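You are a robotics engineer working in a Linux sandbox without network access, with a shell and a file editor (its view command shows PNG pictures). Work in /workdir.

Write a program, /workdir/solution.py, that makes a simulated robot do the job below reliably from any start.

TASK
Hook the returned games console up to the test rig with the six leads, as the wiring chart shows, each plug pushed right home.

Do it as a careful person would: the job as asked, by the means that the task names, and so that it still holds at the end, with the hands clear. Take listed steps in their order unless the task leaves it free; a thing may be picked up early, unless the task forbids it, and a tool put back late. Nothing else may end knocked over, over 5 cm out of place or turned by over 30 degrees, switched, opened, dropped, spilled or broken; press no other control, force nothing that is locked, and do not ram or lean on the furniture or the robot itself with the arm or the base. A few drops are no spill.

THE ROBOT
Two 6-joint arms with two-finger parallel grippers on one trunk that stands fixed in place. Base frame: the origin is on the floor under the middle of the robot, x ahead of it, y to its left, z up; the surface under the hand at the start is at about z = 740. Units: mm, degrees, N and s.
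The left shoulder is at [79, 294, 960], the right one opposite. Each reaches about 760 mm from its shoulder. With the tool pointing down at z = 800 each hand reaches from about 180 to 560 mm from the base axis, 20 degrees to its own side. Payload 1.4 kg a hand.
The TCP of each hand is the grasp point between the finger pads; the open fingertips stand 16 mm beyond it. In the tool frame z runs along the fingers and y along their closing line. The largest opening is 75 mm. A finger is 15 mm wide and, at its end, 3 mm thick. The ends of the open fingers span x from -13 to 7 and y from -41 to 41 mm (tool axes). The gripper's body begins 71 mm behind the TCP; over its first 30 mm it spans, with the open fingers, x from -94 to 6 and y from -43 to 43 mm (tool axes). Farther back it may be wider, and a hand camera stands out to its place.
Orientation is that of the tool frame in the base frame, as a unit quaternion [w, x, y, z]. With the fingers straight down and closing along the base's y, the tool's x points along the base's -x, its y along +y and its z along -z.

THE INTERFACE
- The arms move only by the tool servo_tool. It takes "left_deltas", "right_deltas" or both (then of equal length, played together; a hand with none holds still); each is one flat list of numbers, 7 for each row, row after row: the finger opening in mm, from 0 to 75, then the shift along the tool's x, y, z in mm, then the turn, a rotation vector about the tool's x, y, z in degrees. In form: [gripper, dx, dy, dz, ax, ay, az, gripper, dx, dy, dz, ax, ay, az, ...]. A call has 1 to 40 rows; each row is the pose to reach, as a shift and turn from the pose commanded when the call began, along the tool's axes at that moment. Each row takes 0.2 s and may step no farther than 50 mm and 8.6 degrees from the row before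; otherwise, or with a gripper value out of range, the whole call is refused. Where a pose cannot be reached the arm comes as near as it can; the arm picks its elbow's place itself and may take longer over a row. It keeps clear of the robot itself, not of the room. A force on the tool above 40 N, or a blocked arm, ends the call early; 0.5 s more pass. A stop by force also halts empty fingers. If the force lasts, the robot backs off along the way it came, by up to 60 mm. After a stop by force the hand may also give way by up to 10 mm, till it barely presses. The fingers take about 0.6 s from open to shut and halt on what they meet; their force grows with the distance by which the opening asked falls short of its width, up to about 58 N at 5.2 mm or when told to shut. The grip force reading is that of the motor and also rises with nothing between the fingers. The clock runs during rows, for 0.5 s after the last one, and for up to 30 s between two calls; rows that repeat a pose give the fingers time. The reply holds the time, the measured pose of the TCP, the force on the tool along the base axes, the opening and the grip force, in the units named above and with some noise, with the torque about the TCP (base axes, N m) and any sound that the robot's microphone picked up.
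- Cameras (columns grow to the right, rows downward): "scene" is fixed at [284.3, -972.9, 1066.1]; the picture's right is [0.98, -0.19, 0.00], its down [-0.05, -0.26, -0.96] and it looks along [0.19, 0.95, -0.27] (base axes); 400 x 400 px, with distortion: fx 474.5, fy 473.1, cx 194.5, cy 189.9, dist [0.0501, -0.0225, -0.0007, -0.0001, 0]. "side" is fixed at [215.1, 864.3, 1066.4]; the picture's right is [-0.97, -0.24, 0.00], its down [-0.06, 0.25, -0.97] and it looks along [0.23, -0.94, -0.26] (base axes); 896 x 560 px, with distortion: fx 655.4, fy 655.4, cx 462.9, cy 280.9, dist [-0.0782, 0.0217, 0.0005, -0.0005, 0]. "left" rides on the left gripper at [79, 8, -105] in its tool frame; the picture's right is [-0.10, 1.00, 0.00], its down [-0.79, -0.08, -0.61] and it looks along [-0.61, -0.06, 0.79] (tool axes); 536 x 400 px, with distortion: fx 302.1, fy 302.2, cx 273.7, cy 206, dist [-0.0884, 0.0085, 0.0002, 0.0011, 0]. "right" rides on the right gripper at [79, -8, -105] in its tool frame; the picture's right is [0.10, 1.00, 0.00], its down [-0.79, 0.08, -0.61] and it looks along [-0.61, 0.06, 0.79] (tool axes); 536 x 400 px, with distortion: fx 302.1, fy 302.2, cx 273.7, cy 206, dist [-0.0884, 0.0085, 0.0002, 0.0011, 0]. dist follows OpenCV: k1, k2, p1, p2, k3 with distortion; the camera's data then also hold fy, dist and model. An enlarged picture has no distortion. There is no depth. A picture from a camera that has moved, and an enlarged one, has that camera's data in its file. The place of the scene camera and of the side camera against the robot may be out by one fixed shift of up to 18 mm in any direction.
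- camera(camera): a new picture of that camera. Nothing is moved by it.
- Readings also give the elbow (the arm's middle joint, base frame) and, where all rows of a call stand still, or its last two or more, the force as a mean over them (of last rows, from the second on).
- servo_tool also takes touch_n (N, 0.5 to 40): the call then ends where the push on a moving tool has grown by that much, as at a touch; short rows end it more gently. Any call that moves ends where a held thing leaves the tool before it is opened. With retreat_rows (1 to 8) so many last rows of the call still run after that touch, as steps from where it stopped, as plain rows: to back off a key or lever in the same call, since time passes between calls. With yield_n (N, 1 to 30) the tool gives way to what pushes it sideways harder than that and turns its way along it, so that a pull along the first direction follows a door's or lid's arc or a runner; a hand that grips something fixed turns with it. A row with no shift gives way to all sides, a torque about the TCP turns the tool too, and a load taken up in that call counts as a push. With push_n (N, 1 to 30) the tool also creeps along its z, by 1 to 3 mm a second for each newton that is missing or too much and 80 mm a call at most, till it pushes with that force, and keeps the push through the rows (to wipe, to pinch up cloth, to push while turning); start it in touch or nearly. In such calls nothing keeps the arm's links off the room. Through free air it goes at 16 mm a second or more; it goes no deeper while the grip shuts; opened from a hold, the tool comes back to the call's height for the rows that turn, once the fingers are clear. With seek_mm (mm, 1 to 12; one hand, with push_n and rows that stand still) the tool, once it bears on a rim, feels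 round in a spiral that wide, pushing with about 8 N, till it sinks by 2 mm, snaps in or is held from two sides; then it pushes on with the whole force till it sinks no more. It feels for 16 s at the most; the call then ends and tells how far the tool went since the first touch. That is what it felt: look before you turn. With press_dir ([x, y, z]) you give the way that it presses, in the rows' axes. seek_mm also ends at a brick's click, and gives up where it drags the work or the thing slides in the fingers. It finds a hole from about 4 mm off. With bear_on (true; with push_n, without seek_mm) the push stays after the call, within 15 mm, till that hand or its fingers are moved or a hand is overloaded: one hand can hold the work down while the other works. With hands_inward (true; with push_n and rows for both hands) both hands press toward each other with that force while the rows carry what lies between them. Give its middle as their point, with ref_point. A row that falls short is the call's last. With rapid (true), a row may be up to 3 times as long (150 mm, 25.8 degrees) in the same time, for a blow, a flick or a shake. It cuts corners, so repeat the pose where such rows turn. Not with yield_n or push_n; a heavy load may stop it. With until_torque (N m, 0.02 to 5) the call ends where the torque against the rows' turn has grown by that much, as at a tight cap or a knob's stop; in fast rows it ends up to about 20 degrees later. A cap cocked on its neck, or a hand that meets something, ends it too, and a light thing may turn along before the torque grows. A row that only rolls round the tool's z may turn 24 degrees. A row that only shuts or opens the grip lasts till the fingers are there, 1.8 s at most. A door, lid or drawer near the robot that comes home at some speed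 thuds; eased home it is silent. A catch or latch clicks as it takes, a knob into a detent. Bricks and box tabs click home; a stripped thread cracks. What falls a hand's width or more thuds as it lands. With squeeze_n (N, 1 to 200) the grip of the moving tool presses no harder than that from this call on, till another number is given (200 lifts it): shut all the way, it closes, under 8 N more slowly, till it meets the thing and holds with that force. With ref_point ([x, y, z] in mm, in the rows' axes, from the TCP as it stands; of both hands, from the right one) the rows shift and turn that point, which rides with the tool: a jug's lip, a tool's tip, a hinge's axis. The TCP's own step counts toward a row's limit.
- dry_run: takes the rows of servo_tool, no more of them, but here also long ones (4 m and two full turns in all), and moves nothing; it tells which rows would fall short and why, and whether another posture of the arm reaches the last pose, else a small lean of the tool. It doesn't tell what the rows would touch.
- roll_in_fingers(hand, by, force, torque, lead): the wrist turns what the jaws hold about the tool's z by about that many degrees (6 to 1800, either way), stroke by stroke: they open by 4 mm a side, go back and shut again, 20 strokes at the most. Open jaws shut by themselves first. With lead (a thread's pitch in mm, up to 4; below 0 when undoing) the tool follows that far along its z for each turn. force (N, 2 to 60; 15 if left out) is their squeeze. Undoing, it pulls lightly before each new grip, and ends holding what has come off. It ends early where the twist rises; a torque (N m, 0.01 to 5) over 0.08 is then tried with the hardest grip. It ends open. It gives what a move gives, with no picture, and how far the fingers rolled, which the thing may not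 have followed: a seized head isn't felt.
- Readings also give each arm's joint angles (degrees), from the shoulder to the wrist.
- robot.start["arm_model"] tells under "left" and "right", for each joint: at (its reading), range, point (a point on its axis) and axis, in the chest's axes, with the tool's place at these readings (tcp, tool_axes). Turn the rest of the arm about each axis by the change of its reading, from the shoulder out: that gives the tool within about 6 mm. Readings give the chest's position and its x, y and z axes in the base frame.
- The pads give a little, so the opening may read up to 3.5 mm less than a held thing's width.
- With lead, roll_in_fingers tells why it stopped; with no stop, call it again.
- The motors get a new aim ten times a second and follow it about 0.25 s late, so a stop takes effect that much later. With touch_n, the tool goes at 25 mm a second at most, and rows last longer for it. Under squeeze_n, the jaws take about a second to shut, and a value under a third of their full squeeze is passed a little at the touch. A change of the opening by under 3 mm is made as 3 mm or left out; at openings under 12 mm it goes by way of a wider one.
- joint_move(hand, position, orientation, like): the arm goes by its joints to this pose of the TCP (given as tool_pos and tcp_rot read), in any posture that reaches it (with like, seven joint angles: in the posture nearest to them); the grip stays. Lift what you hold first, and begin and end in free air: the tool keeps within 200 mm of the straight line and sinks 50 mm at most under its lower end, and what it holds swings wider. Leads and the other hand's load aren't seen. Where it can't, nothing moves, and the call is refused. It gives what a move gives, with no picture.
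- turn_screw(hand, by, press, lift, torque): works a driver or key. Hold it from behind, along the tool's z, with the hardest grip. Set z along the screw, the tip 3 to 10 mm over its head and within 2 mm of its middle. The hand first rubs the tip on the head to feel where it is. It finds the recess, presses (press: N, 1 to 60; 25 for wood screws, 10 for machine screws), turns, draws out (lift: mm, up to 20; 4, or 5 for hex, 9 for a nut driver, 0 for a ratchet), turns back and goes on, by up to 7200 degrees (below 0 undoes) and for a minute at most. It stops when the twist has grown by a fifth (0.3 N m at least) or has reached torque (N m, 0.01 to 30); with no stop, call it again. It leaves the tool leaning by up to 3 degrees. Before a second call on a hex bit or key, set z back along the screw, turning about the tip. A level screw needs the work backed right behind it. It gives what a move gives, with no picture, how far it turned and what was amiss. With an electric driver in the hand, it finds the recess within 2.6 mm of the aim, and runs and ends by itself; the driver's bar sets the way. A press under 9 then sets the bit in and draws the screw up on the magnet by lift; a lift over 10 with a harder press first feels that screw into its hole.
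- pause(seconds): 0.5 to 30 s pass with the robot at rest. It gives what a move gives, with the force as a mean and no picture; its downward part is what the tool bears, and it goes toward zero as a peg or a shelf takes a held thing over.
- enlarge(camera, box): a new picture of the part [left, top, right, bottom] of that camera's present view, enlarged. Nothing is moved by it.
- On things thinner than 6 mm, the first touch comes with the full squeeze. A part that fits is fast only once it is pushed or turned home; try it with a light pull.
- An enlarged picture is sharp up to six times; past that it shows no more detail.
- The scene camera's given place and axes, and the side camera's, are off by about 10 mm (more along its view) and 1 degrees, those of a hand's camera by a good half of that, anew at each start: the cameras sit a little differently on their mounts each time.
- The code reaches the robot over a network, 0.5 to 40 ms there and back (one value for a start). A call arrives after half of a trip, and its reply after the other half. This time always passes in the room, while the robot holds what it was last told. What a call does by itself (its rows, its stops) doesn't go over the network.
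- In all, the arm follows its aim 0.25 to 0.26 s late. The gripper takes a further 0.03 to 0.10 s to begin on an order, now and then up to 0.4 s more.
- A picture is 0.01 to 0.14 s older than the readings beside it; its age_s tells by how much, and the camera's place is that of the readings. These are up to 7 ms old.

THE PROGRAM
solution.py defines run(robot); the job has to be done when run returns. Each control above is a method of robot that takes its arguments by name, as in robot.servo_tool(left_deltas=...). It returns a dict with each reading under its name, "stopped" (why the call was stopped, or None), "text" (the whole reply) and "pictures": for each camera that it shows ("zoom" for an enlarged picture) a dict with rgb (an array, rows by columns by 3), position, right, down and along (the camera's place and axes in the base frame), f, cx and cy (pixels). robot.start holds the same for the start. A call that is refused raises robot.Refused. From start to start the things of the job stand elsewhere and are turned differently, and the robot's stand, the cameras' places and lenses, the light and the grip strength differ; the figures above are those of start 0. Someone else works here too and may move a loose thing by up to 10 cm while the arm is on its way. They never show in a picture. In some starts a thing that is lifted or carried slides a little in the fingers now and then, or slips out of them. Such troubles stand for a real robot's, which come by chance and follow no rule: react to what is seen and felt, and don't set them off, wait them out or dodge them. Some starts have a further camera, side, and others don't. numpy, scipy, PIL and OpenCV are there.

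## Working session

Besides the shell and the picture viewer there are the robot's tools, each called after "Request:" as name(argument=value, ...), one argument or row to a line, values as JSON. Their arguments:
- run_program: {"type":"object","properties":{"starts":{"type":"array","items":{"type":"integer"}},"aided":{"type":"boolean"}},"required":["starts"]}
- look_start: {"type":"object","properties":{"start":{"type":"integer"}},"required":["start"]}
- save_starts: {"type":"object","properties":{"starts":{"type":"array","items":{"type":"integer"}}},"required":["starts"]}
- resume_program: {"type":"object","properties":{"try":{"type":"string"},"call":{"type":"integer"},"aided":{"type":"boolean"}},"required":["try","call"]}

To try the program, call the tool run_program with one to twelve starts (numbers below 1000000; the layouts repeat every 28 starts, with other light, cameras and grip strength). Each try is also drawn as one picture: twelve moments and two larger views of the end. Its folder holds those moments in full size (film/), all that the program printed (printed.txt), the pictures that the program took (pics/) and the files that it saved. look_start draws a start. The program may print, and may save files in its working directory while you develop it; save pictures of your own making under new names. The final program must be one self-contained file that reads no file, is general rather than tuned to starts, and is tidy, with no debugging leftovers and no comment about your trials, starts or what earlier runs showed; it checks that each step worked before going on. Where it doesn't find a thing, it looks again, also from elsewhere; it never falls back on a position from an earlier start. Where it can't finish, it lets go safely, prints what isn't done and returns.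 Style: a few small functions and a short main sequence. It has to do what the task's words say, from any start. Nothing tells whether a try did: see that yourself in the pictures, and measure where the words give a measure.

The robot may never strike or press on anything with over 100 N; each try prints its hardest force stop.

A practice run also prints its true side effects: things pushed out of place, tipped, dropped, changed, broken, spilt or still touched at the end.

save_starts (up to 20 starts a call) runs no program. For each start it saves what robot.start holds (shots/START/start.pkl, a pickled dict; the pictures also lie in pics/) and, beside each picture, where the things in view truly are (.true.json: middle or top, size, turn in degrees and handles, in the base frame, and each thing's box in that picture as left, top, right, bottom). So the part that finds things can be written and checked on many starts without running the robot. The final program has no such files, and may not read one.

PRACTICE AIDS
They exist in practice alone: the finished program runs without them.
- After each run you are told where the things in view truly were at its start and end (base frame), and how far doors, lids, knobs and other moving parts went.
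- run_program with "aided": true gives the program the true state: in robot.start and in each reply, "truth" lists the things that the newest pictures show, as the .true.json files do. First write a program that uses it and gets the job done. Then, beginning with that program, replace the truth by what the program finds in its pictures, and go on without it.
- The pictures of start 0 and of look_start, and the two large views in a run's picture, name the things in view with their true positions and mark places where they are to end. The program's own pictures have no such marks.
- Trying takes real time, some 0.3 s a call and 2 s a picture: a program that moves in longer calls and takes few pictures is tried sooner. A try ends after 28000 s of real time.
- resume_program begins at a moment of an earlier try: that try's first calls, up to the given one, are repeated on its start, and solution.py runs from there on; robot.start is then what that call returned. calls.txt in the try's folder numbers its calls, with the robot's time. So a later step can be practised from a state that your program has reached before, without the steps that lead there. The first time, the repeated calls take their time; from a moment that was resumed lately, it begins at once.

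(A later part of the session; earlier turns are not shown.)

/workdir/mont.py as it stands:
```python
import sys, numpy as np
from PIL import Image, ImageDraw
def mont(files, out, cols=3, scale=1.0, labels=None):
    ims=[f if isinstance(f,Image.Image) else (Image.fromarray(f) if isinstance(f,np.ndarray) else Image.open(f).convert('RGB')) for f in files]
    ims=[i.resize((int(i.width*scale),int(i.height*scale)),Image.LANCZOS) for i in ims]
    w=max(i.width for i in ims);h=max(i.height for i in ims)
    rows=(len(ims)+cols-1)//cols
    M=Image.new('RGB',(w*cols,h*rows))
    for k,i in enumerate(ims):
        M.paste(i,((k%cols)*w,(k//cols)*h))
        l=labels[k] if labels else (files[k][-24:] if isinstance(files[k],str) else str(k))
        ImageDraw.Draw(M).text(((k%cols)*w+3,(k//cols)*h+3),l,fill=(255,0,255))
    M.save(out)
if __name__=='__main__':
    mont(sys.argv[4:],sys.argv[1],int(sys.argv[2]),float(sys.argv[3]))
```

```bash
cd /workdir && cat src/g_pick.py src/h_dock.py
```

```text
# ---------------------------------------------------------------- picking up

def steps(xs=(0,), ys=(0,), zs=(0,), rolls=(0,), pitches=(0,), yaws=(0,)):
    return np.array(list(itertools.product(xs, ys, zs, rolls, pitches, yaws)), float)


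def level(plug):
    return pose(plug[:3, 3], (0, 0, heading(plug)))


def grip_spot(lead, plug):
    return apply(plug, (6 - lead.body[0], 0, 0))


def clearance(taken, point):
    """How far a point lies from the nearest of these points on the bench."""
    return np.linalg.norm(np.reshape(taken, (-1, 2)) - point[:2], axis=1).min(initial=99)


def hold_on(lead, back=-4, opening=0, lean=0, yaw=0, tilt=TILT):
    """The tool's pose in a plug's frame, with the fingertips as low as its underside, so far back from its rear."""
    rise = FINGERTIP - lead.body[2] / 2 + opening / 4 * abs(np.sin(np.radians(lean)))
    return pose((-lead.body[0] - back, 0, 0), (lean, 0, 0)) @ tool_at((0, 0, rise), yaw, tilt)


def finger_room(hand, tool, opening):
    """How far the fingers stay from the boxes at this pose of the tool near the bench."""
    points = np.vstack([np.linspace(piece[:4], piece[4:], 8).reshape(-1, 3) for piece in finger_pieces(opening, 0)])
    points = apply(tool, points)
    return room_before_boxes(hand, points[points[:, 2] < points[:, 2].min() + 62]).min()


def plan_hold(hand, lead, plug, back, opening, roll, *angles):
    """The hold on a lying plug that leans most nearly by the roll within the arm's reach, and its room to the boxes."""
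    options = []
    for lean, yaw, tilt in itertools.product(*angles):
        hold = hold_on(lead, back, opening, roll + lean, yaw, tilt)
        room = finger_room(hand, level(plug) @ hold, opening)
        options.append((abs(lean) + min(1.3 * abs(yaw), 33) + tilt + 3 * max(0, 4 - room), hold, room))
        PX.info[id(hold)] = int(roll + lean), yaw, tilt  # DEV
    for _, hold, room in sorted(options, key=lambda option: option[0]):
        if all(hand.can_reach(pose((0, 0, z)) @ level(plug) @ hold) for z in (0, 90)):
            say('  hold', back, PX.info[id(hold)], room)  # DEV
            return hold, room
    return None, -np.inf


def marked_roll(plug):
    return roll_of(plug) if abs(roll_of(plug)) > 12 else 0


def plan_grip(hand, lead, plug, tilt=TILT):
    if abs(roll_of(plug)) > MOST_LEAN:
        return None, -np.inf
    return plan_hold(hand, lead, plug, -4, lead.body[1] + 16, marked_roll(plug),
                     (0, -6, 6, -12, 12), (0, -12, 12, -22, 22), (tilt, TILT + 10))


def plan_pinch(hand, lead, plug, back=12):
    return plan_hold(hand, lead, plug, back, 18, np.clip(marked_roll(plug) / 3, -17, 17),
                     (0, -9, 9, -18, 18), (0, -15, 15, 180), (TILT, TILT + 10))


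def tool_over(hand, lead, plug, height):
    """The tool's pose at that height over a grip on a plug or a pinch of its cable, kept off the boxes."""
    hold = plan_grip(hand, lead, plug)[0]
    hold = plan_pinch(hand, lead, plug)[0] if hold is None else hold
    check(hold is not None, "the plug is out of reach")
    tool = level(plug) @ hold
    return pose(height * upward(tool) + (min(0, room_before_boxes(hand, plug[:3, 3]) - 45), 0, 0)) @ tool


def upward(tool):
    """The steepest way up between the fingers, for a millimetre of height."""
    return (np.array([0, 0, 1]) - tool[2, 1] * tool[:3, 1]) / (1 - tool[2, 1] ** 2)


def fit_rolled(view, lead, plug, bench):
    """A fit near this pose that allows for any roll of the plug and for a wrong distance from the camera."""
    sight = np.r_[unit(apply(np.linalg.inv(level(plug)), view.eye)), 0, 0, 0]
    tries = steps(range(-8, 9, 2), range(-4, 5, 2), rolls=range(-75, 91, 15))
    plug, share = fit_plug(view, lead, level(plug), (14, 8, 10, 60, 3.5, 8),
                           np.vstack([tries + far * sight for far in (-12, 0, 12, 24)]), bench)
    alike = 90 if len(lead.hole) == 1 else 180
    return plug @ pose(turn=(-alike * round(roll_of(plug) / alike), 0, 0)), share


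def see_lying(hand, lead, plug, span, reach, turn):
    """A closer look at a plug that lies within reach and turn of this pose.

    Gives its pose, the share of its outline that is seen, and how clearly its cable is seen to leave at the rear.
    """
    view = hand.look(apply(plug, (-lead.body[0] / 2, 0, 0)), span)
    yaws = range(-12, 13, 6) if turn > 3 else (0,)
    tries = steps(range(-reach - 2, reach + 3, 2), range(-reach, reach + 1, 2), yaws=yaws)
    tries[:, :3] = tries[:, :3] @ level(plug)[:3, :3].T @ plug[:3, :3]
    seen, share = fit_plug(view, lead, plug, (reach + 2, reach, 5, turn, turn, 2 * turn), tries, hand.bench)
    if share < 0.85:
        other = fit_rolled(view, lead, seen, hand.bench)
        say('  rolled', share, offset(level(seen), other[0]), other[1])  # DEV
        seen, share = other if other[1] > max(share + 0.1, 0.78) else (seen, share)
    say('  plug', seen[:3, 3], heading(seen), int(roll_of(seen)), offset(plug, seen), share)  # DEV
    check(share > 0.45, "no plug is seen there")
    return seen, share, cable_behind(view, lead, level(seen))


def hover(hand, lead, plug):
    """Go over a plug that lies about there and find it again from close by."""
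    for _ in range(2):
        hand.travel(tool_over(hand, lead, level(plug), 90) @ pose((15, 0, 0)))
        near = [spot for _, spot in spot_plugs(hand.look(), lead) if np.linalg.norm(spot[:3, 3] - plug[:3, 3]) < 45]
        plug, share, cable = see_lying(hand, lead, (near + [plug])[0], 60, 16, 3.5)
        say('  tail', cable, len(near))  # DEV
        check(share + abs(cable) > 1.25, "what lies there isn't the plug")
        if cable > 0:
            hand.grip = lead.body[1] + 30
            hand.line_up(tool_over(hand, lead, plug, 60), (6, 0, -35), 1.5, 1)
            return see_lying(hand, lead, plug, 50, 8, 2)[0]
        plug = plug @ pose((-lead.body[0], 0, 0), (0, 0, 180))
    raise Setback("it's unclear which way the plug points")


def close_on(hand, lead, plug, hold, room, opening, leeway):
    """Lower the fingers to the bench at a hold on the plug and shut them.  Gives the plug's pose in the tool's frame."""
    hand.grip, down = opening, (0 if room > 12 else 0.43, 0, 0) - upward(level(plug) @ hold)
    hand.line_up(pose(-18 * down) @ level(plug) @ hold, 35 * down, 1.5, 3)
    plug = see_lying(hand, lead, plug, 36, 6, 1.5)[0]
    goal = level(plug) @ hold
    for depth in (-7, 5, 9, 13):
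        hand.send(hand.aim_for(pose(depth * down) @ goal), speed=30)
        miss = (hand.tool - goal)[:3, 3] - min(depth, 0) * down
        say('  down', depth, miss @ goal[:3, 1], miss[2], 'room', room)  # DEV
        check(abs(miss @ goal[:3, 1]) < leeway and miss[2] < leeway, "something is in the fingers' way", Crowded)
        if depth > 0 and miss[2] + depth > 2.5:
            break
    held = np.linalg.solve(hand.tool, plug)
    hand.send(hand.aim, grip=0, wait=3)
    say('  width', hand.opening - lead.body[1])  # DEV
    return held


def grips(hand, lead):
    return -3 < hand.opening - lead.body[1] < 1


def pick_up(hand, lead, plug, tilt):
    """Take the plug that lies there by its sides.  Gives its pose in the tool's frame."""
    hold, room = plan_grip(hand, lead, plug, tilt)
    check(room > -2, "there is no room for the fingers", Crowded)
    held = close_on(hand, lead, plug, hold, room, lead.body[1] + 16, 6.5)
    check(grips(hand, lead), "the plug isn't squarely between the fingers", Crowded)
    hand.send(pose((0, 0, 75)) @ hand.aim, speed=100)
    middle, way = apply(held, (-lead.body[0] / 2, 0, 0)) * (1, 0, 1), unit(held[:3, 0] * (1, 0, 1))
    return pose(middle + way * lead.body[0] / 2, (0, np.degrees(np.arctan2(-way[2], way[0])), 0))


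def see_held(hand, lead, held, spread, tries):
    """The held plug's pose in the tool's frame, near the supposed one."""
    check(grips(hand, lead), "the plug has slipped")
    view = hand.look(apply(hand.tool @ held, (-10, 0, 0)), 30)
    plug, share = fit_plug(view, lead, view.tool @ held, spread, tries, hand.bench)
    say('  held', offset(view.tool @ held, plug), share, 'w', hand.opening - lead.body[1])  # DEV
    return np.linalg.solve(view.tool, plug) if share > 0.4 else held


def laid_flat(hand, aim, plug, place):
    """The aim that lays a plug, taken up with this aim, at a place, and as nearly upright as the hand can turn it."""
    for share in np.linspace(1, 0, 11):
        goal = place @ pose(turn=(-share * marked_roll(plug), 0, 0)) @ np.linalg.solve(level(plug), aim)
        leaning = np.degrees(np.arcsin(abs(goal[2, 1])))
        if leaning < MOST_LEAN and finger_room(hand, goal, 25) > 0 and hand.can_reach(goal):
            break
    say('  flat', int(roll_of(plug)), share, leaning)  # DEV
    return goal


def let_go(hand):
    """Open the fingers a little and draw them up and away."""
    if hand.grip == 0:
        hand.send(hand.aim, grip=hand.opening + 10, wait=2, may_stop=True)
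    if hand.aim[2, 3] < 820:
        clear = pose(30 * unit(upward(hand.aim)) - (6, 0, 0)) @ hand.aim
        hand.send(clear, pose((-14, 0, 850 - clear[2, 3])) @ clear, speed=100, may_stop=True)


def put_back(hand, place):
    """Lay the held plug where the tool took it up."""
    off_boxes = pose((-max(0, 80 - room_before_boxes(hand, hand.tool[:3, 3])), 0, 0)) @ hand.aim
    over = pose((min(0, off_boxes[0, 3] - place[0, 3]), 0, 75)) @ place
    hand.send(off_boxes, pose((0, 0, over[2, 3] - off_boxes[2, 3])) @ off_boxes, over, pose((0, 0, -70)) @ over, speed=120)


# ---------------------------------------------------------------- plugging in

FAR, NEAR, STEADY = (24, (12, 12, 8, 1.5, 1.5, 3)), (8, (4, 4, 4, 0.7, 0.7, 0.7)), (4, (1.5, 1.5, 1.5, 0.3, 0.3, 0.3))
ASKEW = 24, (20, 20, 15, 4, 4, 5)
MAYBE_IN, SURELY_IN, WELL_IN = 0.4, 1.6, 4  # depths of a tip in its hole; at the last the plug stays there by itself
PRESSED = {"console": (16, (8, 3, 2, 0.4, 0.6, 2)), "rig": (12, (4, 3, 2, 0.4, 0.6, 0.6))}


class Dock:
    """A socket and the hand that serves it.  Places are those of the held plug's tip in the socket's frame.

    The motors read the tool's turn wrongly by some degrees.  The face's seen turn tells by how much, so turns are
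    reckoned from it, while shifts go along the base's axes, to which the boxes stand square.
    """

    def __init__(self, hand, socket):
        self.hand, self.socket, self.lead = hand, socket, socket.lead
        self.held, self.rest, self.home, self.tilt, self.roll = None, None, False, TILT, 0

    @property
    def origin(self):
        return self.hand.faces[self.socket.face] + (0, self.socket.y, 0)

    @property
    def turn(self):
        return self.hand.turns[self.socket.face]

    def plan(self):
        """Lean the hand as much as the arm needs to reach the socket: sideways for a round tip, else forward."""
        for k in range(3):
            self.tilt, self.roll = (TILT, -13 * k * self.hand.sign) if len(self.lead.hole) == 1 else (TILT + 5 * k, 0)
            self.held = np.linalg.inv(hold_on(self.lead, tilt=self.tilt))
            if self.hand.can_reach(self.tool_for((self.lead.tip + 25, 0, 0))):
                break
        say('  plan', self.socket.label, self.tilt, self.roll)  # DEV

    def tip(self):
        return self.held @ pose((self.lead.tip, 0, 0))

    def tool_for(self, place, angles=(0, 0, 0)):
        square = pose(place, np.add(angles, (self.roll, 0, 0))) @ np.linalg.inv(self.tip())
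        tool = self.turn @ square
        tool[:3, 3] = self.origin + square[:3, 3]
        return tool

    def where(self):
        square = self.turn.T @ self.hand.tool
        square[:3, 3] = self.hand.tool[:3, 3] - self.origin
        return (square @ self.tip())[:3, 3]

    def frame(self, view):
        """Where the socket appears in a view."""
        return pose(view.tool[:3, 3]) @ self.turn @ pose(self.origin - view.tool[:3, 3])

    def see(self, reach, spread, least=4, view=None):
        """Look at the face again.  Tells whether enough of its marks were seen."""
        if view is None:
            view = self.hand.look()
            view.hide(apply(view.tool @ self.held, body_corners(self.lead, 0.5)))
        seen, count = fit_socket(view, self.socket, self.frame(view), spread, reach)
        say('  face', offset(self.frame(view), seen), count)  # DEV
        if count >= least:
            note_face(self.hand, view, self.socket, seen)
        return count >= least

    def line_up(self, place, within, tries):
        self.hand.line_up(self.tool_for(place), (18, 0, 0), within, tries)

    def aim(self, place, force=0.0, angles=(0, 0, 0)):
        return self.hand.aim_for(self.tool_for(place, angles), (force, 0, 0), self.tip()[:3, 3])

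    def see_held(self, reach):
        """Find how the plug has turned between the pads, with its front within reach of where it was."""
        self.held = see_held(self.hand, self.lead, self.held, (0.8, 0.2, reach / 2.1, 4, 2.2 + 0.4 * reach, 0.3),
                             steps(zs=range(-reach, reach + 1), pitches=(-4, 0, 4)))

    def back_off(self):
        self.hand.send(self.aim((-12, *self.where()[1:])), speed=120)


def inspect(dock):
    """Look at the socket with the open hand.  Gives the depth to which a plug's tip is in it, or None if it's empty."""
    hand, lead, face = dock.hand, dock.lead, dock.socket.face
    for x, y in ((-65, 0), (-85, -30), (-85, 30)):
        view = look_from(hand, dock.origin + (x, y, 68), TILT)
        if dock.see(24, (15, 15, 12, 2, 2, 3), 12, view) or dock.see(12, (5, 5, 5, 1, 1, 1.5), 4, view):
            view = hand.look(dock.origin - (12, 0, 0), 55)
            dock.see(*STEADY, view=view)
            hole = match_mark(view, dock.frame(view), dock.socket, marks(dock.socket)[0], 4, 0.3)
            if hole and hole[2] > 0.92:
                say('  INSPECT', dock.socket.label, dock.home, 'empty', hole[2])  # DEV
                return None
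            home = dock.frame(view) @ pose(turn=(dock.roll, 0, 0))
            plug, share = fit_plug(view, lead, home, (8, 1.2, 1, 2 + abs(dock.roll), 0.8, 2),
                                   steps(range(2 - lead.tip, 2), range(-2, 3), range(-2, 3)), hand.bench)
            say('  INSPECT', dock.socket.label, dock.home, offset(home, plug), share, 'hole', hole and round(float(hole[2]), 2))  # DEV
            if share > 0.63:
                return lead.tip + offset(home, plug)[0]
        elif y == 0 and not dock.home:
            find_face(hand, face, hand.faces[face])
    say('  INSPECT', dock.socket.label, dock.home, 'UNKNOWN')  # DEV
    return lead.tip if dock.home else None


def approach(dock):
    """Bring the lifted plug before its socket, turning it only when well off the boxes."""
    hand, ahead = dock.hand, dock.tool_for((-60, 0, 50))
    hand.send(pose((min(0, ahead[0, 3] - hand.aim[0, 3]), 0, 0)) @ hand.aim, ahead)
    dock.line_up((-35, 0, 28), 3, 4)
    dock.held = see_held(hand, dock.lead, dock.held, (5, 0.2, 1.5, 8, 2, 0.3),
                         steps(range(-9, 10), pitches=(-6, -3, 0, 3, 6)))
    check(dock.see(*FAR, least=6) or dock.see(*ASKEW, least=6), "the socket isn't to be seen")
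    dock.line_up((-16, 0, 16), 2, 2)
    dock.see(*NEAR)


def come_to(dock, place, within):
    """Line the tip up at a place as the camera sees it."""
    for _ in range(4):
        dock.line_up(place, within, 4)
        if not dock.see(*STEADY):
            dock.see(*NEAR)
        say('  at', dock.where(), truth_near(dock))  # DEV
        if np.linalg.norm((dock.where() - place)[1:]) < 1.3 * within:
            break


def feel_face(dock):
    """Touch the face over the socket, to learn how far the tip stands out."""
    come_to(dock, (-10, 0, 6), 1)
    dock.hand.send(dock.aim((2, 0, 6)), dock.aim((3.5, 0, 6), 3), speed=15, wait=1)
    dock.see(*NEAR)
    say('  TOUCH', dock.lead.name, dock.where(), truth_near(dock))  # DEV
    dock.held = dock.held @ pose((-dock.where()[0], 0, 0))
    dock.see_held(6)
    dock.back_off()


def is_in(dock, depth):
    return dock.where()[0] > depth and np.linalg.norm(dock.where()[1:]) < 3.4


def enter(dock, y, z):
    """Set the tip to the hole with this offset and press lightly."""
    come_to(dock, (-6, y, z), 0.5)
    stroke = [dock.aim((x, y, z)) for x in np.linspace(-6, 0.5, 5)]
    dock.hand.send(*stroke[1:], *(dock.aim((0.5 + force / 5, y, z), force) for force in range(1, 11)), wait=1,
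                   may_stop=True)
    dock.see(*PRESSED[dock.socket.face])
    dock.see_held(2)
    say('  PECK', (y, z), dock.where(), truth_near(dock))  # DEV


def shove(dock, force, rock):
    """Push for a second while rocking the plug about its tip."""
    place = dock.where() + (3, 0, 0)
    aims = [dock.aim(place, max(5, share * force), swing * rock)
            for share, swing in ((0.55, 1), (1, 1), (1, 0.3), (1, -0.6), (1, -1), (0.55, -0.5), (0, 0))]
    dock.hand.send(*aims, speed=740, may_stop=True)


def push_home(dock):
    """Push ever harder till the plug snaps in, or has come out of the hole."""
    hand = dock.hand
    for force in (15, 21, 27, 33, 39):
        depth = MAYBE_IN if force == 15 else SURELY_IN
        for rock in (2 + force / 25) * np.eye(3):
            shove(dock, force, rock)
            if hand.stopped:
                dock.see(*PRESSED[dock.socket.face])
            say('  shove', force, rock.argmax(), dock.where(), hand.snapped, truth_near(dock))  # DEV
            if hand.snapped or not is_in(dock, depth):
                break
        dock.see(*PRESSED[dock.socket.face])
        say('  PUSH', force, dock.where(), hand.snapped, truth_near(dock))  # DEV
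        if hand.snapped or not is_in(dock, SURELY_IN):
            break
        dock.see_held(2)


def plug_in(dock):
    """Bring the held plug to its socket and push it till it snaps home or stands well in."""
    hand, pushes = dock.hand, 0
    approach(dock)
    for y, z in ((0, 0), (0, 0), (0, -1.2), (0, 1.2), (1.2, 0), (-1.2, 0)):
        if y == z == 0:
            feel_face(dock)
        enter(dock, y, z)
        if is_in(dock, MAYBE_IN) and not hand.snapped:
            push_home(dock)
            pushes += 1
        if hand.snapped or pushes == 3 or is_in(dock, WELL_IN):
            break
        dock.back_off()


def push_again(dock, depth):
    """Grip a plug that stands part way in its socket afresh, and push it home."""
    hand, lead = dock.hand, dock.lead
    dock.plan()
    hand.grip = lead.body[1] + 16
    dock.line_up((depth - 10, 0, 35), 2, 2)
    dock.see(*NEAR)
    come_to(dock, (depth, 0, 0), 0.8)
    hand.send(hand.aim, grip=0, wait=3)
    check(grips(hand, lead), "the plug isn't squarely between the fingers")
    push_home(dock)


def serve(dock, work, *arguments):
    """Work on a plug and note whether it snapped home.  One that won't stay in its socket is laid back on the bench."""
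    hand = dock.hand
    hand.snapped = False
    with suppress(Setback):
        work(dock, *arguments)
    hand.relax()
    dock.home = hand.snapped
    say('  DONE', dock.home, dock.where())  # DEV
    if not dock.home and not is_in(dock, WELL_IN) and hand.grip == 0 and hand.opening > 3:
        put_back(hand, dock.rest)


def truth_near(dock):  # DEV
    found = plugs_true(dock.hand.robot.last, dock.lead.name)  # DEV
    return [np.r_[c, (y + 180) % 360 - 180, t or 0] for c, y, t in found if np.linalg.norm(c - dock.hand.tool[:3, 3]) < 60]  # DEV
```

```bash
cd /workdir && cat src/z_main.py harness.py; cat t63.py; cat t57.py; cat gb.py
```

```text
# ---------------------------------------------------------------- the job

Job = namedtuple("Job", "hand lead docks taken")  # taken: points on the bench that the other leads take up


def ports(job):
    return [dock.origin for dock in job.docks if dock.home]


def first_end_first(job, ends):
    """A lead's ends in their order: the console's first, unless that leaves much slack or the other out of reach."""
    inner, outer = sorted(ends, key=lambda plug: plug[1, 3] * job.hand.sign)
    spans = [np.linalg.norm(dock.origin - (70, 0, 0) - other[:3, 3]) for dock, other in zip(job.docks, (outer, inner))]
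    dragged = outer @ pose((min(0, job.lead.cable - spans[0]), 0, 0))
    handy = job.hand.strain(dragged @ hold_on(job.lead)) < 8
    say('  ends', spans, job.hand.strain(dragged @ hold_on(job.lead)), job.hand.strain(outer @ hold_on(job.lead)))  # DEV
    return [inner, outer] if handy and spans[0] + 120 > spans[1] else [outer, inner]


def find_plug(job, attempt):
    """Go over one of the lead's loose plugs and give its pose."""
    plugs = loose_plugs(job.hand, survey(job.hand, (0, 20, -20)[attempt % 3]), job.lead, ports(job))
    if plugs and not ports(job):
        ends = first_end_first(job, both_ends(job.lead, plugs))
        plugs = ends + [plug for plug in plugs if not any(plug is end for end in ends)]
    for plug in plugs[:4]:
        with suppress(Setback):
            say('  try', job.lead.name, plug[:2, 3], heading(plug))  # DEV
            return hover(job.hand, job.lead, plug)
    raise Setback("no loose plug is to be seen")


def freer_place(job, plug):
    """A pose near a plug's where it would lie handier for the arm and clearer of the boxes and the other cables.

    A rolled plug is to go well forward, to draw out the bends of its cable that keep it so.
    """
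    def worth(shift):
        place, forward = pose(shift) @ level(plug), shift @ plug[:3, 0]
        room = room_before_boxes(hand, apply(place, body_corners(lead, tip=lead.tip))).min()
        tug = sum(np.linalg.norm(spot + shift - port) - max(np.linalg.norm(spot - port), 0.9 * lead.cable)
                  for port in ports(job))
        return (min(clearance(job.taken, spot + shift), 32) + 2 * min(room, 28 + roll) - 3 * max(0, tug)
                - 2 * max(-5, hand.strain(place @ hold_on(lead)))
                - 0.15 * np.linalg.norm(shift) + 0.25 * min(0, forward) + roll / 150 * forward)

    hand, lead, spot, roll = job.hand, job.lead, grip_spot(job.lead, plug), min(abs(marked_roll(plug)), 50)
    shifts = [far * pose(turn=(0, 0, way))[:3, 0] for far in (25, 40, 55, 75) for way in range(0, 360, 30)]
    return pose(max(shifts, key=worth)) @ level(plug)


def pull_clear(job, plug, attempt=0):
    """Draw a plug to a freer place by its cable and roll it flat on the way; one on edge either way round by turns."""
    hand, lead, plug = job.hand, job.lead, hover(job.hand, job.lead, plug)
    back = 12 if marked_roll(plug) else (12, 22, 32)[attempt % 3]
    if abs(roll_of(plug)) > 60 and attempt % 3 == 1:
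        plug = plug @ pose(turn=(180, 0, 0))
    (hold, room), place = plan_pinch(hand, lead, plug, back), freer_place(job, plug)
    check(hold is not None, "the plug is out of reach")
    say('  PULL', lead.name, grip_spot(lead, plug)[:2], grip_spot(lead, place)[:2], clearance(job.taken, grip_spot(lead, plug)), clearance(job.taken, grip_spot(lead, place)), hand.strain(plug @ hold_on(lead)), hand.strain(place @ hold_on(lead)))  # DEV
    close_on(hand, lead, plug, hold, room, 18, 20)
    goal = laid_flat(hand, hand.aim, plug, place)
    hand.send(pose((0, 0, 16)) @ hand.aim, pose((0, 0, 16)) @ goal, pose((0, 0, 4)) @ goal, speed=60)


def fill(job, attempt):
    """Take a loose plug to an empty socket; where that fails, leave it ready for another try."""
    hand, plug = job.hand, find_plug(job, attempt)
    dock = [dock for dock in job.docks if not dock.home][-1 if plug[1, 0] * hand.sign > 0 else 0]
    say('==', job.lead.name, dock.socket.label, plug[:2, 3], heading(plug))  # DEV
    dock.plan()
    try:
        dock.held = pick_up(hand, job.lead, plug, dock.tilt)
    except Crowded:
        say('CROWDED', sys.exc_info()[1])  # DEV
        let_go(hand)
        return pull_clear(job, plug, attempt)
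    dock.rest = laid_flat(hand, pose((0, 0, -75)) @ hand.aim, plug, level(plug))
    serve(dock, plug_in)


def tend(job, attempt):
    """Look at a lead's two sockets and do the next thing that they need.  Tells whether both plugs were home."""
    for dock in job.docks:
        depth = inspect(dock)
        dock.home = dock.home and depth is not None
        if depth is not None and not dock.home and dock.rest is not None:
            say('== again', dock.socket.label, depth)  # DEV
            serve(dock, push_again, depth)
            return False
    if all(dock.home for dock in job.docks):
        return True
    fill(job, attempt)
    return False


def connect(job, attempts):
    """Work on a lead till both of its plugs are seen home.  Tells whether they already were."""
    for attempt in attempts:
        with suppress(Setback):
            if tend(job, attempt):
                break
        let_go(job.hand)
    park(job.hand)
    return attempt == attempts[0]


def look_round(hands):
    """Learn how the cameras sit and find the boxes with each hand.  Gives the plugs that were seen of each lead."""
    guess, ends = np.array([535, -60, BENCH + SOCKET_HEIGHT]), {}
    for hand in hands.values():
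        park(hand)
    for hand in hands.values():
        hand.find_fingertips([look_from(hand, (380, hand.sign * y, 880), -5) for y in (330, 200, 70)])
        check(find_face(hand, "rig", guess), "the rig isn't to be seen")
        guess = hand.faces["rig"]
        check(find_face(hand, "console", guess - (10, 0, 0)), "the console isn't to be seen")
        views = survey(hand)
        ends |= {lead: both_ends(lead, loose_plugs(hand, views, lead)) for lead in LEADS if lead.hand == hand.side}
        park(hand)
    return ends


def bow(one, other):
    """Points that a lead takes up when it's plugged into these two docks: its cable's bow, and room by its plugs."""
    half, turn = (one.origin - other.origin)[1] / 2, np.linspace(0, np.pi, 50)
    deep = np.sqrt(max(0, 2 * ((one.lead.cable + 6) / np.pi) ** 2 - half ** 2))
    cable = (one.origin + other.origin)[:2] / 2 + np.c_[-40 - deep * np.sin(turn), half * np.cos(turn)]
    return [*cable, *(dock.origin[:2] + (x, y) for dock in (one, other) for x in (-55, -35, -15) for y in (-14, 0, 14))]


def lane(ends):
    """Points along a lead that lies stretched out between these ends."""
    return np.linspace(ends[0][:2, 3], ends[1][:2, 3], 50) if ends else np.zeros((50, 2))


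def hindrance(first, later, ends):
    """How much it hampers the work to plug in the first pair of docks before the later one."""
    def crowding(lead, taken, room):
        return sum(max(0, room - clearance(taken, grip_spot(lead, plug))) ** 2 for plug in ends[lead])

    lead, taken, cable = later[0].lead, bow(*first), lane(ends[later[0].lead])
    detours = [sum(np.linalg.norm(dock.origin[:2] - (40, 0) - point) for dock in later) - lead.cable
               for point in taken if clearance(cable, point) < 7]
    inward = 0 < later[0].socket.y / first[0].socket.y < 1
    return (crowding(lead, taken, 40) + 8 * crowding(first[0].lead, cable, first[0].lead.body[1] / 2 + 16)
            + 0.1 * (max([40] + detours) - 40) ** 2 + 120 * inward)


def plan_jobs(docks, ends):
    """The leads in the order that keeps each clearest of the other cables, and else from the middle outward."""
    pairs = {lead: [dock for dock in docks if dock.lead is lead] for lead in LEADS}
    costs = {(a, b): hindrance(pairs[a], pairs[b], ends) for a, b in itertools.permutations(LEADS, 2)}
    order = min(itertools.permutations(LEADS), key=lambda leads: sum(map(costs.get, itertools.combinations(leads, 2))))
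    say('order', [lead.name for lead in order], [(a.name, b.name, int(costs[a, b])) for a, b in itertools.combinations(order, 2) if costs[a, b] > 150])  # DEV
    return [Job(pairs[lead][0].hand, lead, pairs[lead], [point for first in order[:k] for point in bow(*pairs[first])])
            for k, lead in enumerate(order)]


def make_room(job, ends):
    """Draw this lead's plugs aside where an earlier lead's cable would come to lie over them."""
    covered = [plug for plug in ends[job.lead] if clearance(job.taken, grip_spot(job.lead, plug)) < 18]
    job.taken.extend(point for lead in LEADS if lead is not job.lead for point in lane(ends[lead]))
    for plug in covered:
        with suppress(Setback):
            say('== room', job.lead.name, plug[:2, 3])  # DEV
            pull_clear(job, plug)
        let_go(job.hand)
        park(job.hand)


def run(robot):
    hands = {side: Hand(robot, side) for side in ("left", "right")}
    docks = [Dock(hands[socket.lead.hand], socket) for socket in SOCKETS]
    with suppress(Setback):
        ends = look_round(hands)
        jobs = plan_jobs(docks, ends)
        for job in jobs:
            make_room(job, ends)
        for first in range(0, 24, 6):
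            untouched = [connect(job, range(first, first + 6)) for job in jobs]
            say('seated', sum(dock.home for dock in docks))  # DEV
            if all(untouched):
                break
    for dock in docks:
        if not dock.home:
            print(f"Not done: the {dock.lead.name} plug isn't home in {dock.socket.label}.")


# ================================================================ dev harness
import sys, pickle, copy, traceback, time as _time
np.set_printoptions(precision=1, suppress=True, linewidth=200)
def _pack(r):
    r = dict(r); r['pictures'] = {k: dict(p, rgb=cv2.imencode('.png', p['rgb'], [cv2.IMWRITE_PNG_COMPRESSION, 1])[1].tobytes()) for k, p in r.get('pictures', {}).items()}
    return r
def _unpack(r):
    r = dict(r); r['pictures'] = {k: dict(p, rgb=cv2.imdecode(np.frombuffer(p['rgb'], np.uint8), 1)) for k, p in r.get('pictures', {}).items()}
    return r
def load_rec(path):
    out = []
    import glob
    for name in sorted(glob.glob(path + '/rec_*.pkl')):
        with open(name, 'rb') as f:
            while True:
                try: out.append(pickle.load(f))
                except EOFError: break
    return out
class EndOfRecord(BaseException): pass
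class FakeRefused(Exception): pass
BUDGET = 1700
class Proxy:
    def __init__(self, robot, replay=None, save=True):
        self.r = robot; self.n = 0; self.i = 0; self.old = []; self.truth = {}; self.info = {}; self.t = 0
        self.Refused = robot.Refused if robot else FakeRefused
        self.f = open('rec_000.pkl', 'wb') if save else None; self.part = 0
        if replay:
            rec = load_rec(replay[0]); self.old = [e for e in rec[1:] if e[0] <= replay[1]]; first = rec[0]; self.start = _unpack(first[3])
        else:
            self.start = robot.start; first = (0, 'start', {}, _pack(robot.start))
        self.put(first)
    def put(self, e):
        if self.f:
            pickle.dump(e, self.f); self.f.flush()
            if self.f.tell() > 25e6: self.f.close(); self.part += 1; self.f = open('rec_%03d.pkl' % self.part, 'wb')
    def __getattr__(self, name):
        def call(**kw):
            if self.i < len(self.old):
                e = self.old[self.i]; self.i += 1; self.n = e[0]
                assert e[1] == name, ('replay differs', e[0], e[1], name)
                self.put(e)
                if isinstance(e[3], str): raise self.Refused(e[3])
                r = _unpack(e[3])
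            else:
                if self.r is None: raise EndOfRecord()
                self.n += 1
                if self.n > BUDGET: say('seated? budget'); raise SystemExit
                try: r = getattr(self.r, name)(**kw)
                except self.Refused as x:
                    self.put((self.n, name, kw, str(x))); print('REFUSED', name, x); raise
                self.put((self.n, name, kw, _pack(r)))
            self.last = r; self.t = r.get('time', self.t)
            return r
        return call
    @property
    def live(self): return self.i >= len(self.old)
_main = run
PX = None
def say(*a):
    print('[%d %.0fs]' % (PX.n, PX.t), *[round(float(x), 2) if isinstance(x, (float, np.floating)) else x for x in a])
def plugs_true(reply, name):
    t = reply.get('truth'); t = t['things'] if isinstance(t, dict) else t or []
    return [(np.array(x['centre']), x.get('yaw', 0) + 90, x.get('tilt')) for x in t if x['name'] == name + ' plug']
def run(robot):
    global PX
    PX = Proxy(robot, globals().get('REPLAY'))
    try: _main(PX)
    except SystemExit: pass
    except Exception: print(traceback.format_exc())
_say = say
_LOG = []
def say(*a):
    line = '[%d %.0fs] ' % (PX.n, PX.t) + ' '.join(str(round(float(x), 2)) if isinstance(x, (float, np.floating)) else str(x) for x in a)
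    line = ' '.join(line.replace('array(', '').replace('np.float64', '').split()).replace('[ ', '[')
    _LOG.append(line)
    if PX.f:
        with open('log.txt', 'a') as f: f.write(line + '\n')
    if not PX.f and globals().get('LOUD') or 'seated' in line: print(line)

class suppress:
    def __init__(self, kind): self.kind = kind
    def __enter__(self): pass
    def __exit__(self, t, v, tb):
        if t and issubclass(t, self.kind):
            say('FAILED', tb.tb_frame.f_code.co_name, v); return True
from gb import *
import itertools
g=code(); globals().update({k:g[k] for k in('likeness','clearance','BENCH','LEADS','grid','MAP_STEP')})
def bench_map(view,height):
    xs, ys = grid(np.arange(150, 600, MAP_STEP), view.eye[1] + np.arange(-260, 260, MAP_STEP))
    points = np.stack([xs, ys, np.full_like(xs, BENCH + height)], -1)
    colours, seen = view.sample(view.pixel(points))
    colours[~seen] = np.median(colours[seen], 0)
    return points,colours,seen,np.float32(cv2.medianBlur(np.uint8(colours), 41))
def under(m,lead,other):
    points,colours,seen,bench=m
    own,across=(np.float32(likeness(colours,each,bench)*seen*(points[...,0]<505)) for each in (lead,other))
    near=cv2.dilate(own,np.ones((11,11)))
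    gaps=np.minimum(np.roll(near,8,0),np.roll(near,-8,0))-cv2.dilate(np.maximum(own,~seen),np.ones((1,17)))
    s=gaps*across
    return s.max(),points.reshape(-1,3)[s.argmax()]
TOP={1:['gre>bla'],4:['yel>bla'],5:['blu>yel','blu>bla'],6:['gre>bla'],7:['bla>red','blu>yel'],9:['gre>bla','blu?yel'],11:['yel>blu'],13:['whi>yel'],17:['gre>bla'],18:['bla>red'],22:['red>gre'],26:['yel>whi'],27:['yel>bla']}
for f in sorted(glob.glob('grab/*.look'),key=lambda f:int(f.split('start')[1][:-5])%28):
    k=int(f.split('start')[1][:-5])%28; o=pickle.load(open(f,'rb')); maps=[bench_map(mkview(g,v),3) for s in('left','right') for v in o['views'][s]]
    out=[]
    for a,b in itertools.permutations(LEADS,2):
        R=sorted((under(m,a,b) for m in maps),key=lambda r:-r[0])
        if R[0][0]>.25: out.append(f'{b.name[:3]}>{a.name[:3]} {R[0][0]:.2f},{R[1][0]:.2f} {R[0][1][:2].astype(int)}')
    if out or k in TOP: print(k,f[5:-5],TOP.get(k,''),' | '.join(out),flush=True)
import sys,pickle,glob,numpy as np,cv2,os
from rp import replay
class Stop(BaseException): pass
for d in sys.argv[1:]:
    run=os.path.basename(d); out={'views':{}}
    def hook(g):
        V=g['View']; init=V.__init__
        def __init__(self,p): init(self,p); self.raw=p['rgb']
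        V.__init__=__init__
        sv=g['survey']
        def survey(hand,shift=0):
            vs=sv(hand,shift)
            out['views'][hand.side]=[dict(rgb=cv2.imencode('.png',v.raw)[1],camera=v.camera.copy(),focus=v.focus,centre=v.centre,dist=v.dist,clear=cv2.imencode('.png',v.clear)[1],tool=v.tool) for v in vs]
            out[hand.side]=dict(faces=dict(hand.faces),turns=dict(hand.turns),bench=hand.bench)
            return vs
        g['survey']=survey
        pj=g['plan_jobs']
        def plan_jobs(docks,ends):
            out['ends']={l.name:e for l,e in ends.items()}; out['order']=[j.lead.name for j in pj(docks,ends)]
            out['origins']={d.socket.label:d.origin for d in docks}
            raise Stop
        g['plan_jobs']=plan_jobs
    try: replay(run,80,hook)
    except Stop: pickle.dump(out,open(f'grab/{run}.look','wb')); print(run,out['order'],flush=True)
    except Exception as e: print(run,'ERR',repr(e))
import pickle, numpy as np, cv2, glob, sys
from mont import mont
np.set_printoptions(precision=1, suppress=True, linewidth=200)
def code(src='src'):
    g={'say':lambda *a:None}
    exec(compile(''.join(open(f).read() for f in sorted(glob.glob(src+'/*.py'))),'core','exec'),g); return g
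def load(s,run=29): return pickle.load(open(f'grab/{run:03d}_start{s}.pkl','rb'))
def mkview(g,v):
    V=g['View'].__new__(g['View']); V.raw=cv2.imdecode(v['rgb'],1); V.rgb=cv2.GaussianBlur(V.raw.astype(np.float32),(0,0),0.6)
    V.camera=v['camera'].copy(); V.focus=v['focus']; V.centre=v['centre']; V.dist=v['dist']; V.clear=cv2.imdecode(v['clear'],0); V.tool=v['tool']; return V
def lead(g,name): return [l for l in g['LEADS'] if l.name==name][0]
E=[(0,1),(0,2),(0,4),(1,3),(1,5),(2,3),(2,6),(3,7),(4,5),(4,6),(5,7),(6,7)]
def draw(g,V,L,poses,cols=((255,255,0),(255,0,255),(0,255,255),(0,255,0),(255,128,0)),flip=True):
    im=np.ascontiguousarray((255*(V.raw/255)**.8).astype(np.uint8))
    for T,c in zip(poses,cols*9):
        p=V.pixel(g['apply'](T,g['body_corners'](L)))
        for a,b in E: cv2.line(im,tuple(np.int32(p[a]*16)),tuple(np.int32(p[b]*16)),c,1,cv2.LINE_AA,4)
        q=V.pixel(g['apply'](T,[(0,0,0),(L.tip,0,0)])); cv2.line(im,tuple(np.int32(q[0]*16)),tuple(np.int32(q[1]*16)),c,1,cv2.LINE_AA,4)
    im=cv2.resize(im,(536,400),interpolation=cv2.INTER_AREA)
    return im[::-1,::-1].copy() if flip else im
```

```bash
cd /workdir && cat lv.sh lg.sh pv.py; sh lv.sh 37 32 400 600 'line' | cut -c1-220
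```

```text
# lv.sh run start from to [exclude] [width]
awk -F'[][ ]' -v a=$3 -v b=$4 '$2>=a && $2<=b' runs/$(printf %03d $1)_start$2/log.txt | grep -vE "${5:-line |face | at |shove}" | sed -E 's/ [0-9]+s\]/]/; s/\[\[/T[/; s/\]\)\]/]/; s/, +/ /g; s/\.([] ])/\1/g; s/stopped in //; s/; the commanded.*//' | cut -c1-${6:-105}
# lg.sh run start pattern
grep -E "$3" runs/$(printf %03d $1)_start$2/log.txt | sed -E 's/ [0-9]+s\]/]/; s/\[\[/T[/; s/\]\)\]/]/; s/, +/ /g; s/\.([] ])/\1/g; s/stopped in //; s/; the commanded.*//; s/ False//' | cut -c1-${4:-110}
"""pv.py cols scale run.start:calls : raw pictures from the record"""
import numpy as np, cv2
exec(open('harness.py').read().split('class EndOfRecord')[0])
import sys
from mont import mont
ims=[];lab=[]
for a in sys.argv[3:]:
    run,calls=a.split(':'); r,s=run.split('.'); rec=load_rec(f'runs/{int(r):03d}_start{s}')
    for n in eval(calls+','):
        while not (isinstance(rec[n][3],dict) and rec[n][1] in('camera','enlarge')): n-=1
        p=list(_unpack(rec[n][3])['pictures'].values())[0]; im=(255*(p['rgb']/255)**.8).astype(np.uint8)
        ims.append(cv2.resize(im,(536,400),interpolation=cv2.INTER_AREA)[::-1,::-1].copy()); lab.append(f'{run}:{n}')
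mont(ims,'tmp/a.png',int(sys.argv[1]),float(sys.argv[2]),lab)
[403] white [(1.69 350 -433 -95) (0.6 499 -517 180) (0.47 505 -405 180) (0.28 438 -195 -155)]
[403] try white [350.1 -433.8] -95.0
[403] hold -4 (0 0 25) 140.17
[406] plug [360.8 -426.3 745.6] -96.56 0 [-8 -0.9 0.6 0.1 2.4 -1.6] 0.95
[406] tail 0.75 2
[406] hold -4 (0 0 25) 128.1
[408] plug [361.3 -424.5 745.2] -96.34 0 [-1.9 0.3 -0.4 0.6 0.2 0.2] 0.91
[408] == white DRIVE [361.3 -424.5] -96.34
[408] plan DRIVE 25 0
[408] hold -4 (0 0 25) 127.76
[410] plug [360.1 -426 743.9] -96.67 0 [1.7 -1 -1.2 0.3 -0.8 -0.3] 0.9
[411] down -7 0.16 -1.03 room 127.76
[412] down 5 0.01 0.07 room 127.76
[413] width -0.8
[414] flat 0 1.0 0.75
[417] held [2.6 0 0.5 -0 -3.2 -0 ] 0.63 w -1.0
[418] face [0.4 0.8 -1 -0.2 -0 -0.1] 13
[420] face [-0.6 0.1 0.4 0.1 0.2 0.1] 10
[423] face [0.1 -0.1 -0.3 -0.1 -0 -0 ] 10
[423] at [-10.7 0.3 6.7] T[499 -355 779 1 89]
[425] face [1.8 0.6 0.9 0 -0.1 -0.1] 10
[425] TOUCH white [0.6 0.4 3.7] T[511 -355 776 1 85]
[426] held [0.4 0.4 -1.8 -0.9 -2.3 -0.5] 0.69 w -1.0
[431] face [-1.5 -0.7 -1 -0 0.1 -0.1] 10
[431] at [-5.5 1.1 1.2] T[505 -355 775 1 84]
[436] face [-0.3 0.2 0.4 -0.1 -0 0.1] 11
[436] at [-5.6 -0.3 -0.7] T[504 -356 774 1 84]
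[439] face [-0.2 0.2 0.1 0 -0 0 ] 11
[439] at [-5.4 -0.3 -0.4] T[505 -356 774 1 84]
[441] face [4.1 0.9 1.1 0.2 -0.3 0.1] 9
[442] held [0.1 0.1 -0.1 0.3 0.3 -0.2] 0.68 w -1.0
[442] PECK (0 0) [-0.8 0.3 0.5] T[510 -355 774 1 84]
[445] face [-3.5 -1.2 -1.5 -0.1 0.2 -0.2] 10
[445] at [-6.5 0.5 7.5] T[504 -355 781 2 85]
[448] face [-0 -0.3 0 -0.1 0.1 0 ] 10
[448] at [-9.9 -0.1 6.1] T[501 -356 780 2 84]
[450] face [0.9 0.6 0.9 0.2 0.1 0.1] 10
[450] TOUCH white [1.4 0.8 4 ] T[512 -355 778 1 81]
[451] held [0.1 0.1 -0.6 -0.2 1.1 -0.1] 0.73 w -1.0
[455] face [-1.1 -0.3 -0.6 -0.2 0 -0 ] 10
[455] at [-5.2 0.1 0.7] T[506 -356 775 2 83]
[458] face [0 0.2 -0.3 -0 0 0 ] 10
[458] at [-5.6 -0.4 0.1] T[506 -356 774 2 83]
[460] face [3.9 1.2 1.7 0.2 -0.4 0.1] 10
[461] held [-0 -0 0.2 0.7 -4.2 0 ] 0.66 w -1.0
[461] PECK (0 0) [-2.3 0.8 -0.6] T[510 -355 773 1 81]
[467] face [0 0 0 -0 -0 -0] 0
[468] face [-3.9 -1.5 -1.3 -0.3 0.4 -0.3] 10
[468] at [-2 2 0.6] T[510 -354 776 2 80]
[470] face [-0.4 0.2 -0.1 -0 -0.1 0.1] 11
[470] at [-4.7 -0.1 -1 ] T[507 -356 774 1 80]
[472] face [3.5 1.3 1.5 0.2 -0.5 0.2] 10
[473] held [0.4 -0 0.8 -0.7 -2.9 -0 ] 0.67 w -1.0
[473] PECK (0 -1.2) [-1.5 -0.3 -1.6] T[510 -356 773 1 80]
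[476] face [0 0 0 0 0 -0] 0
[477] face [-3.7 -1.3 -1.2 -0.2 0.5 -0.3] 9
[477] at [-2.9 1.5 2 ] T[508 -354 777 2 78]
[479] face [-0.1 -0.1 0 -0 0 0 ] 11
[479] at [-5.2 0.1 1.3] T[506 -356 777 1 77]
[481] face [4.3 1 1.2 0.1 -0.3 -0 ] 9
[482] held [0.2 0.1 0.9 0.5 -3.3 0 ] 0.46 w -1.0
[482] PECK (0 1.2) [-1.8 0.1 1.3] T[510 -356 775 1 77]
[487] face [0 0 0 -0 0 0] 0
[488] face [-4.3 -1 -1.1 -0.2 0.3 -0.2] 10
[488] at [-2 2 1.1] T[509 -354 777 2 76]
[492] face [-0.2 0 0.1 -0.1 -0 0.1] 11
[492] at [-5.7 1.3 -0.2] T[505 -355 775 1 76]
[494] face [4.5 1 0.6 0.2 -0.4 -0.1] 10
[495] held [0.4 0.1 0.9 -0.8 -0.7 -0.1] 0.58 w -1.0
[495] PECK (1.2 0) [-1 1.3 2.9] T[510 -355 777 1 75]
[500] face [-0 -0 -0 -0 0 -0] 0
[501] face [-3.5 -1.4 -0.8 -0.1 0.5 -0.2] 10
[501] at [-1.7 0.2 0.9] T[510 -356 775 1 76]
[503] face [-1 0.4 0.1 -0.2 -0.1 0.2] 11
[503] at [-5.3 -1.4 -0.1] T[505 -357 774 1 75]
[505] face [4.5 0.7 0.9 0.2 -0.4 -0.1] 10
[506] held [0.2 0.1 -0.3 7 2.6 -0.2] 0.54 w -1.0
[506] PECK (-1.2 0) [-1.2 -0.7 -1.1] T[510 -357 774 1 75]
[508] DONE False [-15.2 -2.7 -8.8]
[513] face [-0.3 0.2 -0.7 -0 0.1 0.1] 17
[514] face [0.1 -0.1 -0.1 0.1 -0 0 ] 8
[514] INSPECT USB 1 True [-6 -0 1.6 1 -0.2 1.4] 0.86 hole None
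[516] face [-4.2 0.5 -1 0.4 0.3 0.6] 25
[517] face [0.5 -1.7 0 0.1 0 -0.1] 10
[517] INSPECT DRIVE False empty 0.98
[529] white [(1.36 348 -436 -95) (0.51 511 -519 -175) (0.5 505 -314 180) (0.29 511 13 180)]
[529] try white [348.9 -436.9] -95.0
[529] hold -4 (0 0 25) 141.7
[532] plug [362.5 -429.4 745.5] -94.93 0 [-6.8 -0.4 0.5 0 2.3 0.1] 0.89
[532] tail 0.85 2
[532] hold -4 (0 0 25) 128.21
[534] plug [363.4 -427.1 745.2] -94.8 0 [-2.4 0.8 -0.4 0.6 0.3 0.1] 0.92
[534] == white DRIVE [363.4 -427.1] -94.8
[534] plan DRIVE 25 0
[534] hold -4 (0 0 25) 127.38
[536] plug [362.2 -427.2 744.5] -94.91 1 [0.3 -1.3 -0.6 0.4 -1.1 -0.1] 0.85
[537] down -7 0.64 0.08 room 127.38
[538] down 5 0.34 -0.42 room 127.38
[539] STOP row 1 (right hand): the force on the tool passed its limit at 40 N (the readings are from afte
[539] FAILED connect the arm was stopped
[544] face [-0.1 -0 -0.1 -0.1 0 -0 ] 17
[545] face [0.4 0.3 0.2 0.1 -0 0 ] 8
[545] INSPECT USB 1 True [-5.5 -0.1 1.3 -0.2 0.1 1.5] 0.93 hole None
[547] face [-0.3 1.8 0.1 -0.1 -0 0.1] 25
[548] face [-0.1 -1.7 -0.5 0.1 0.1 -0.1] 10
[548] INSPECT DRIVE False empty 0.98
[560] white [(1.64 356 -438 -95) (0.82 499 -528 -170) (0.37 503 -402 175) (0.36 501 -148 35)]
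[560] try white [356.3 -438.2] -95.0
[560] hold -4 (0 0 25) 133.91
[563] plug [368.8 -431.6 744.9] -94.88 0 [-7.5 -0.2 -0.1 -0 1.9 0.1] 0.92
[563] tail 0.67 1
[563] hold -4 (0 0 25) 121.53
[565] plug [369.4 -429.1 745 ] -94.74 0 [-2.5 0.4 0 0.7 0.7 0.1] 0.96
[565] == white DRIVE [369.4 -429.1] -94.74
[565] plan DRIVE 25 0
[565] hold -4 (0 0 25) 121.09
[567] rolled 0.85 [0 -0 0.1 0.8 0.2 -0.1] 0.86
[567] plug [367.8 -431.2 744.7] -94.99 0 [2.3 -1.4 -0.3 -0.4 -1.2 -0.2] 0.85
[568] down -7 1.18 0.32 room 121.09
[569] down 5 0.47 -0.68 room 121.09
[570] width -1.0
[571] flat 0 1.0 0.47
[574] held [1.2 0.4 -0 -0.9 -3.4 -0.5] 0.43 w -1.0
[575] face [0.6 0.8 -0.5 -0.2 -0.1 -0.1] 13
[577] face [-0.4 0.3 0.3 -0 0.1 -0 ] 10
[580] face [-0.1 -0.3 0.1 -0 0 0 ] 10
[580] at [-10 0.3 5.4] T[499 -355 779 1 88]
[582] face [1.7 0.6 0.6 0.1 -0.1 -0 ] 10
[582] TOUCH white [-0.4 0.2 5.1] T[510 -356 778 1 87]
[583] held [0.2 0.2 -1.4 0.2 1.9 -0.3] 0.79 w -1.0
[588] face [-1.1 -0.6 -1.1 -0.1 0 0 ] 10
[588] at [-4.7 1 1.2] T[504 -355 774 2 88]
[590] face [-0.4 0.3 0.2 -0.1 -0.1 0.1] 11
[590] at [-7.1 -0.1 -0.4] T[502 -356 773 1 87]
[592] face [3.7 0.8 1.2 0.2 -0.3 0 ] 10
[593] held [0 0.1 0.2 0.5 -1.2 0 ] 0.76 w -1.0
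[593] PECK (0 0) [4.2 0.8 1.7] T[514 -355 774 1 90]
[594] HEARD servo_tool snap
[594] shove 15 0 [7.4 0.4 0.8] True T[518 -355 775 1 89]
[595] face [-1.4 -0.3 -0 0.1 0 -0.1] 10
[595] PUSH 15 [8.8 0.7 0.8] True T[518 -355 775 1 89]
[596] DONE True [7.4 -0.9 0.4]
[600] face [0.1 -3.8 -0.4 -0.2 -0 -0.5] 18
```

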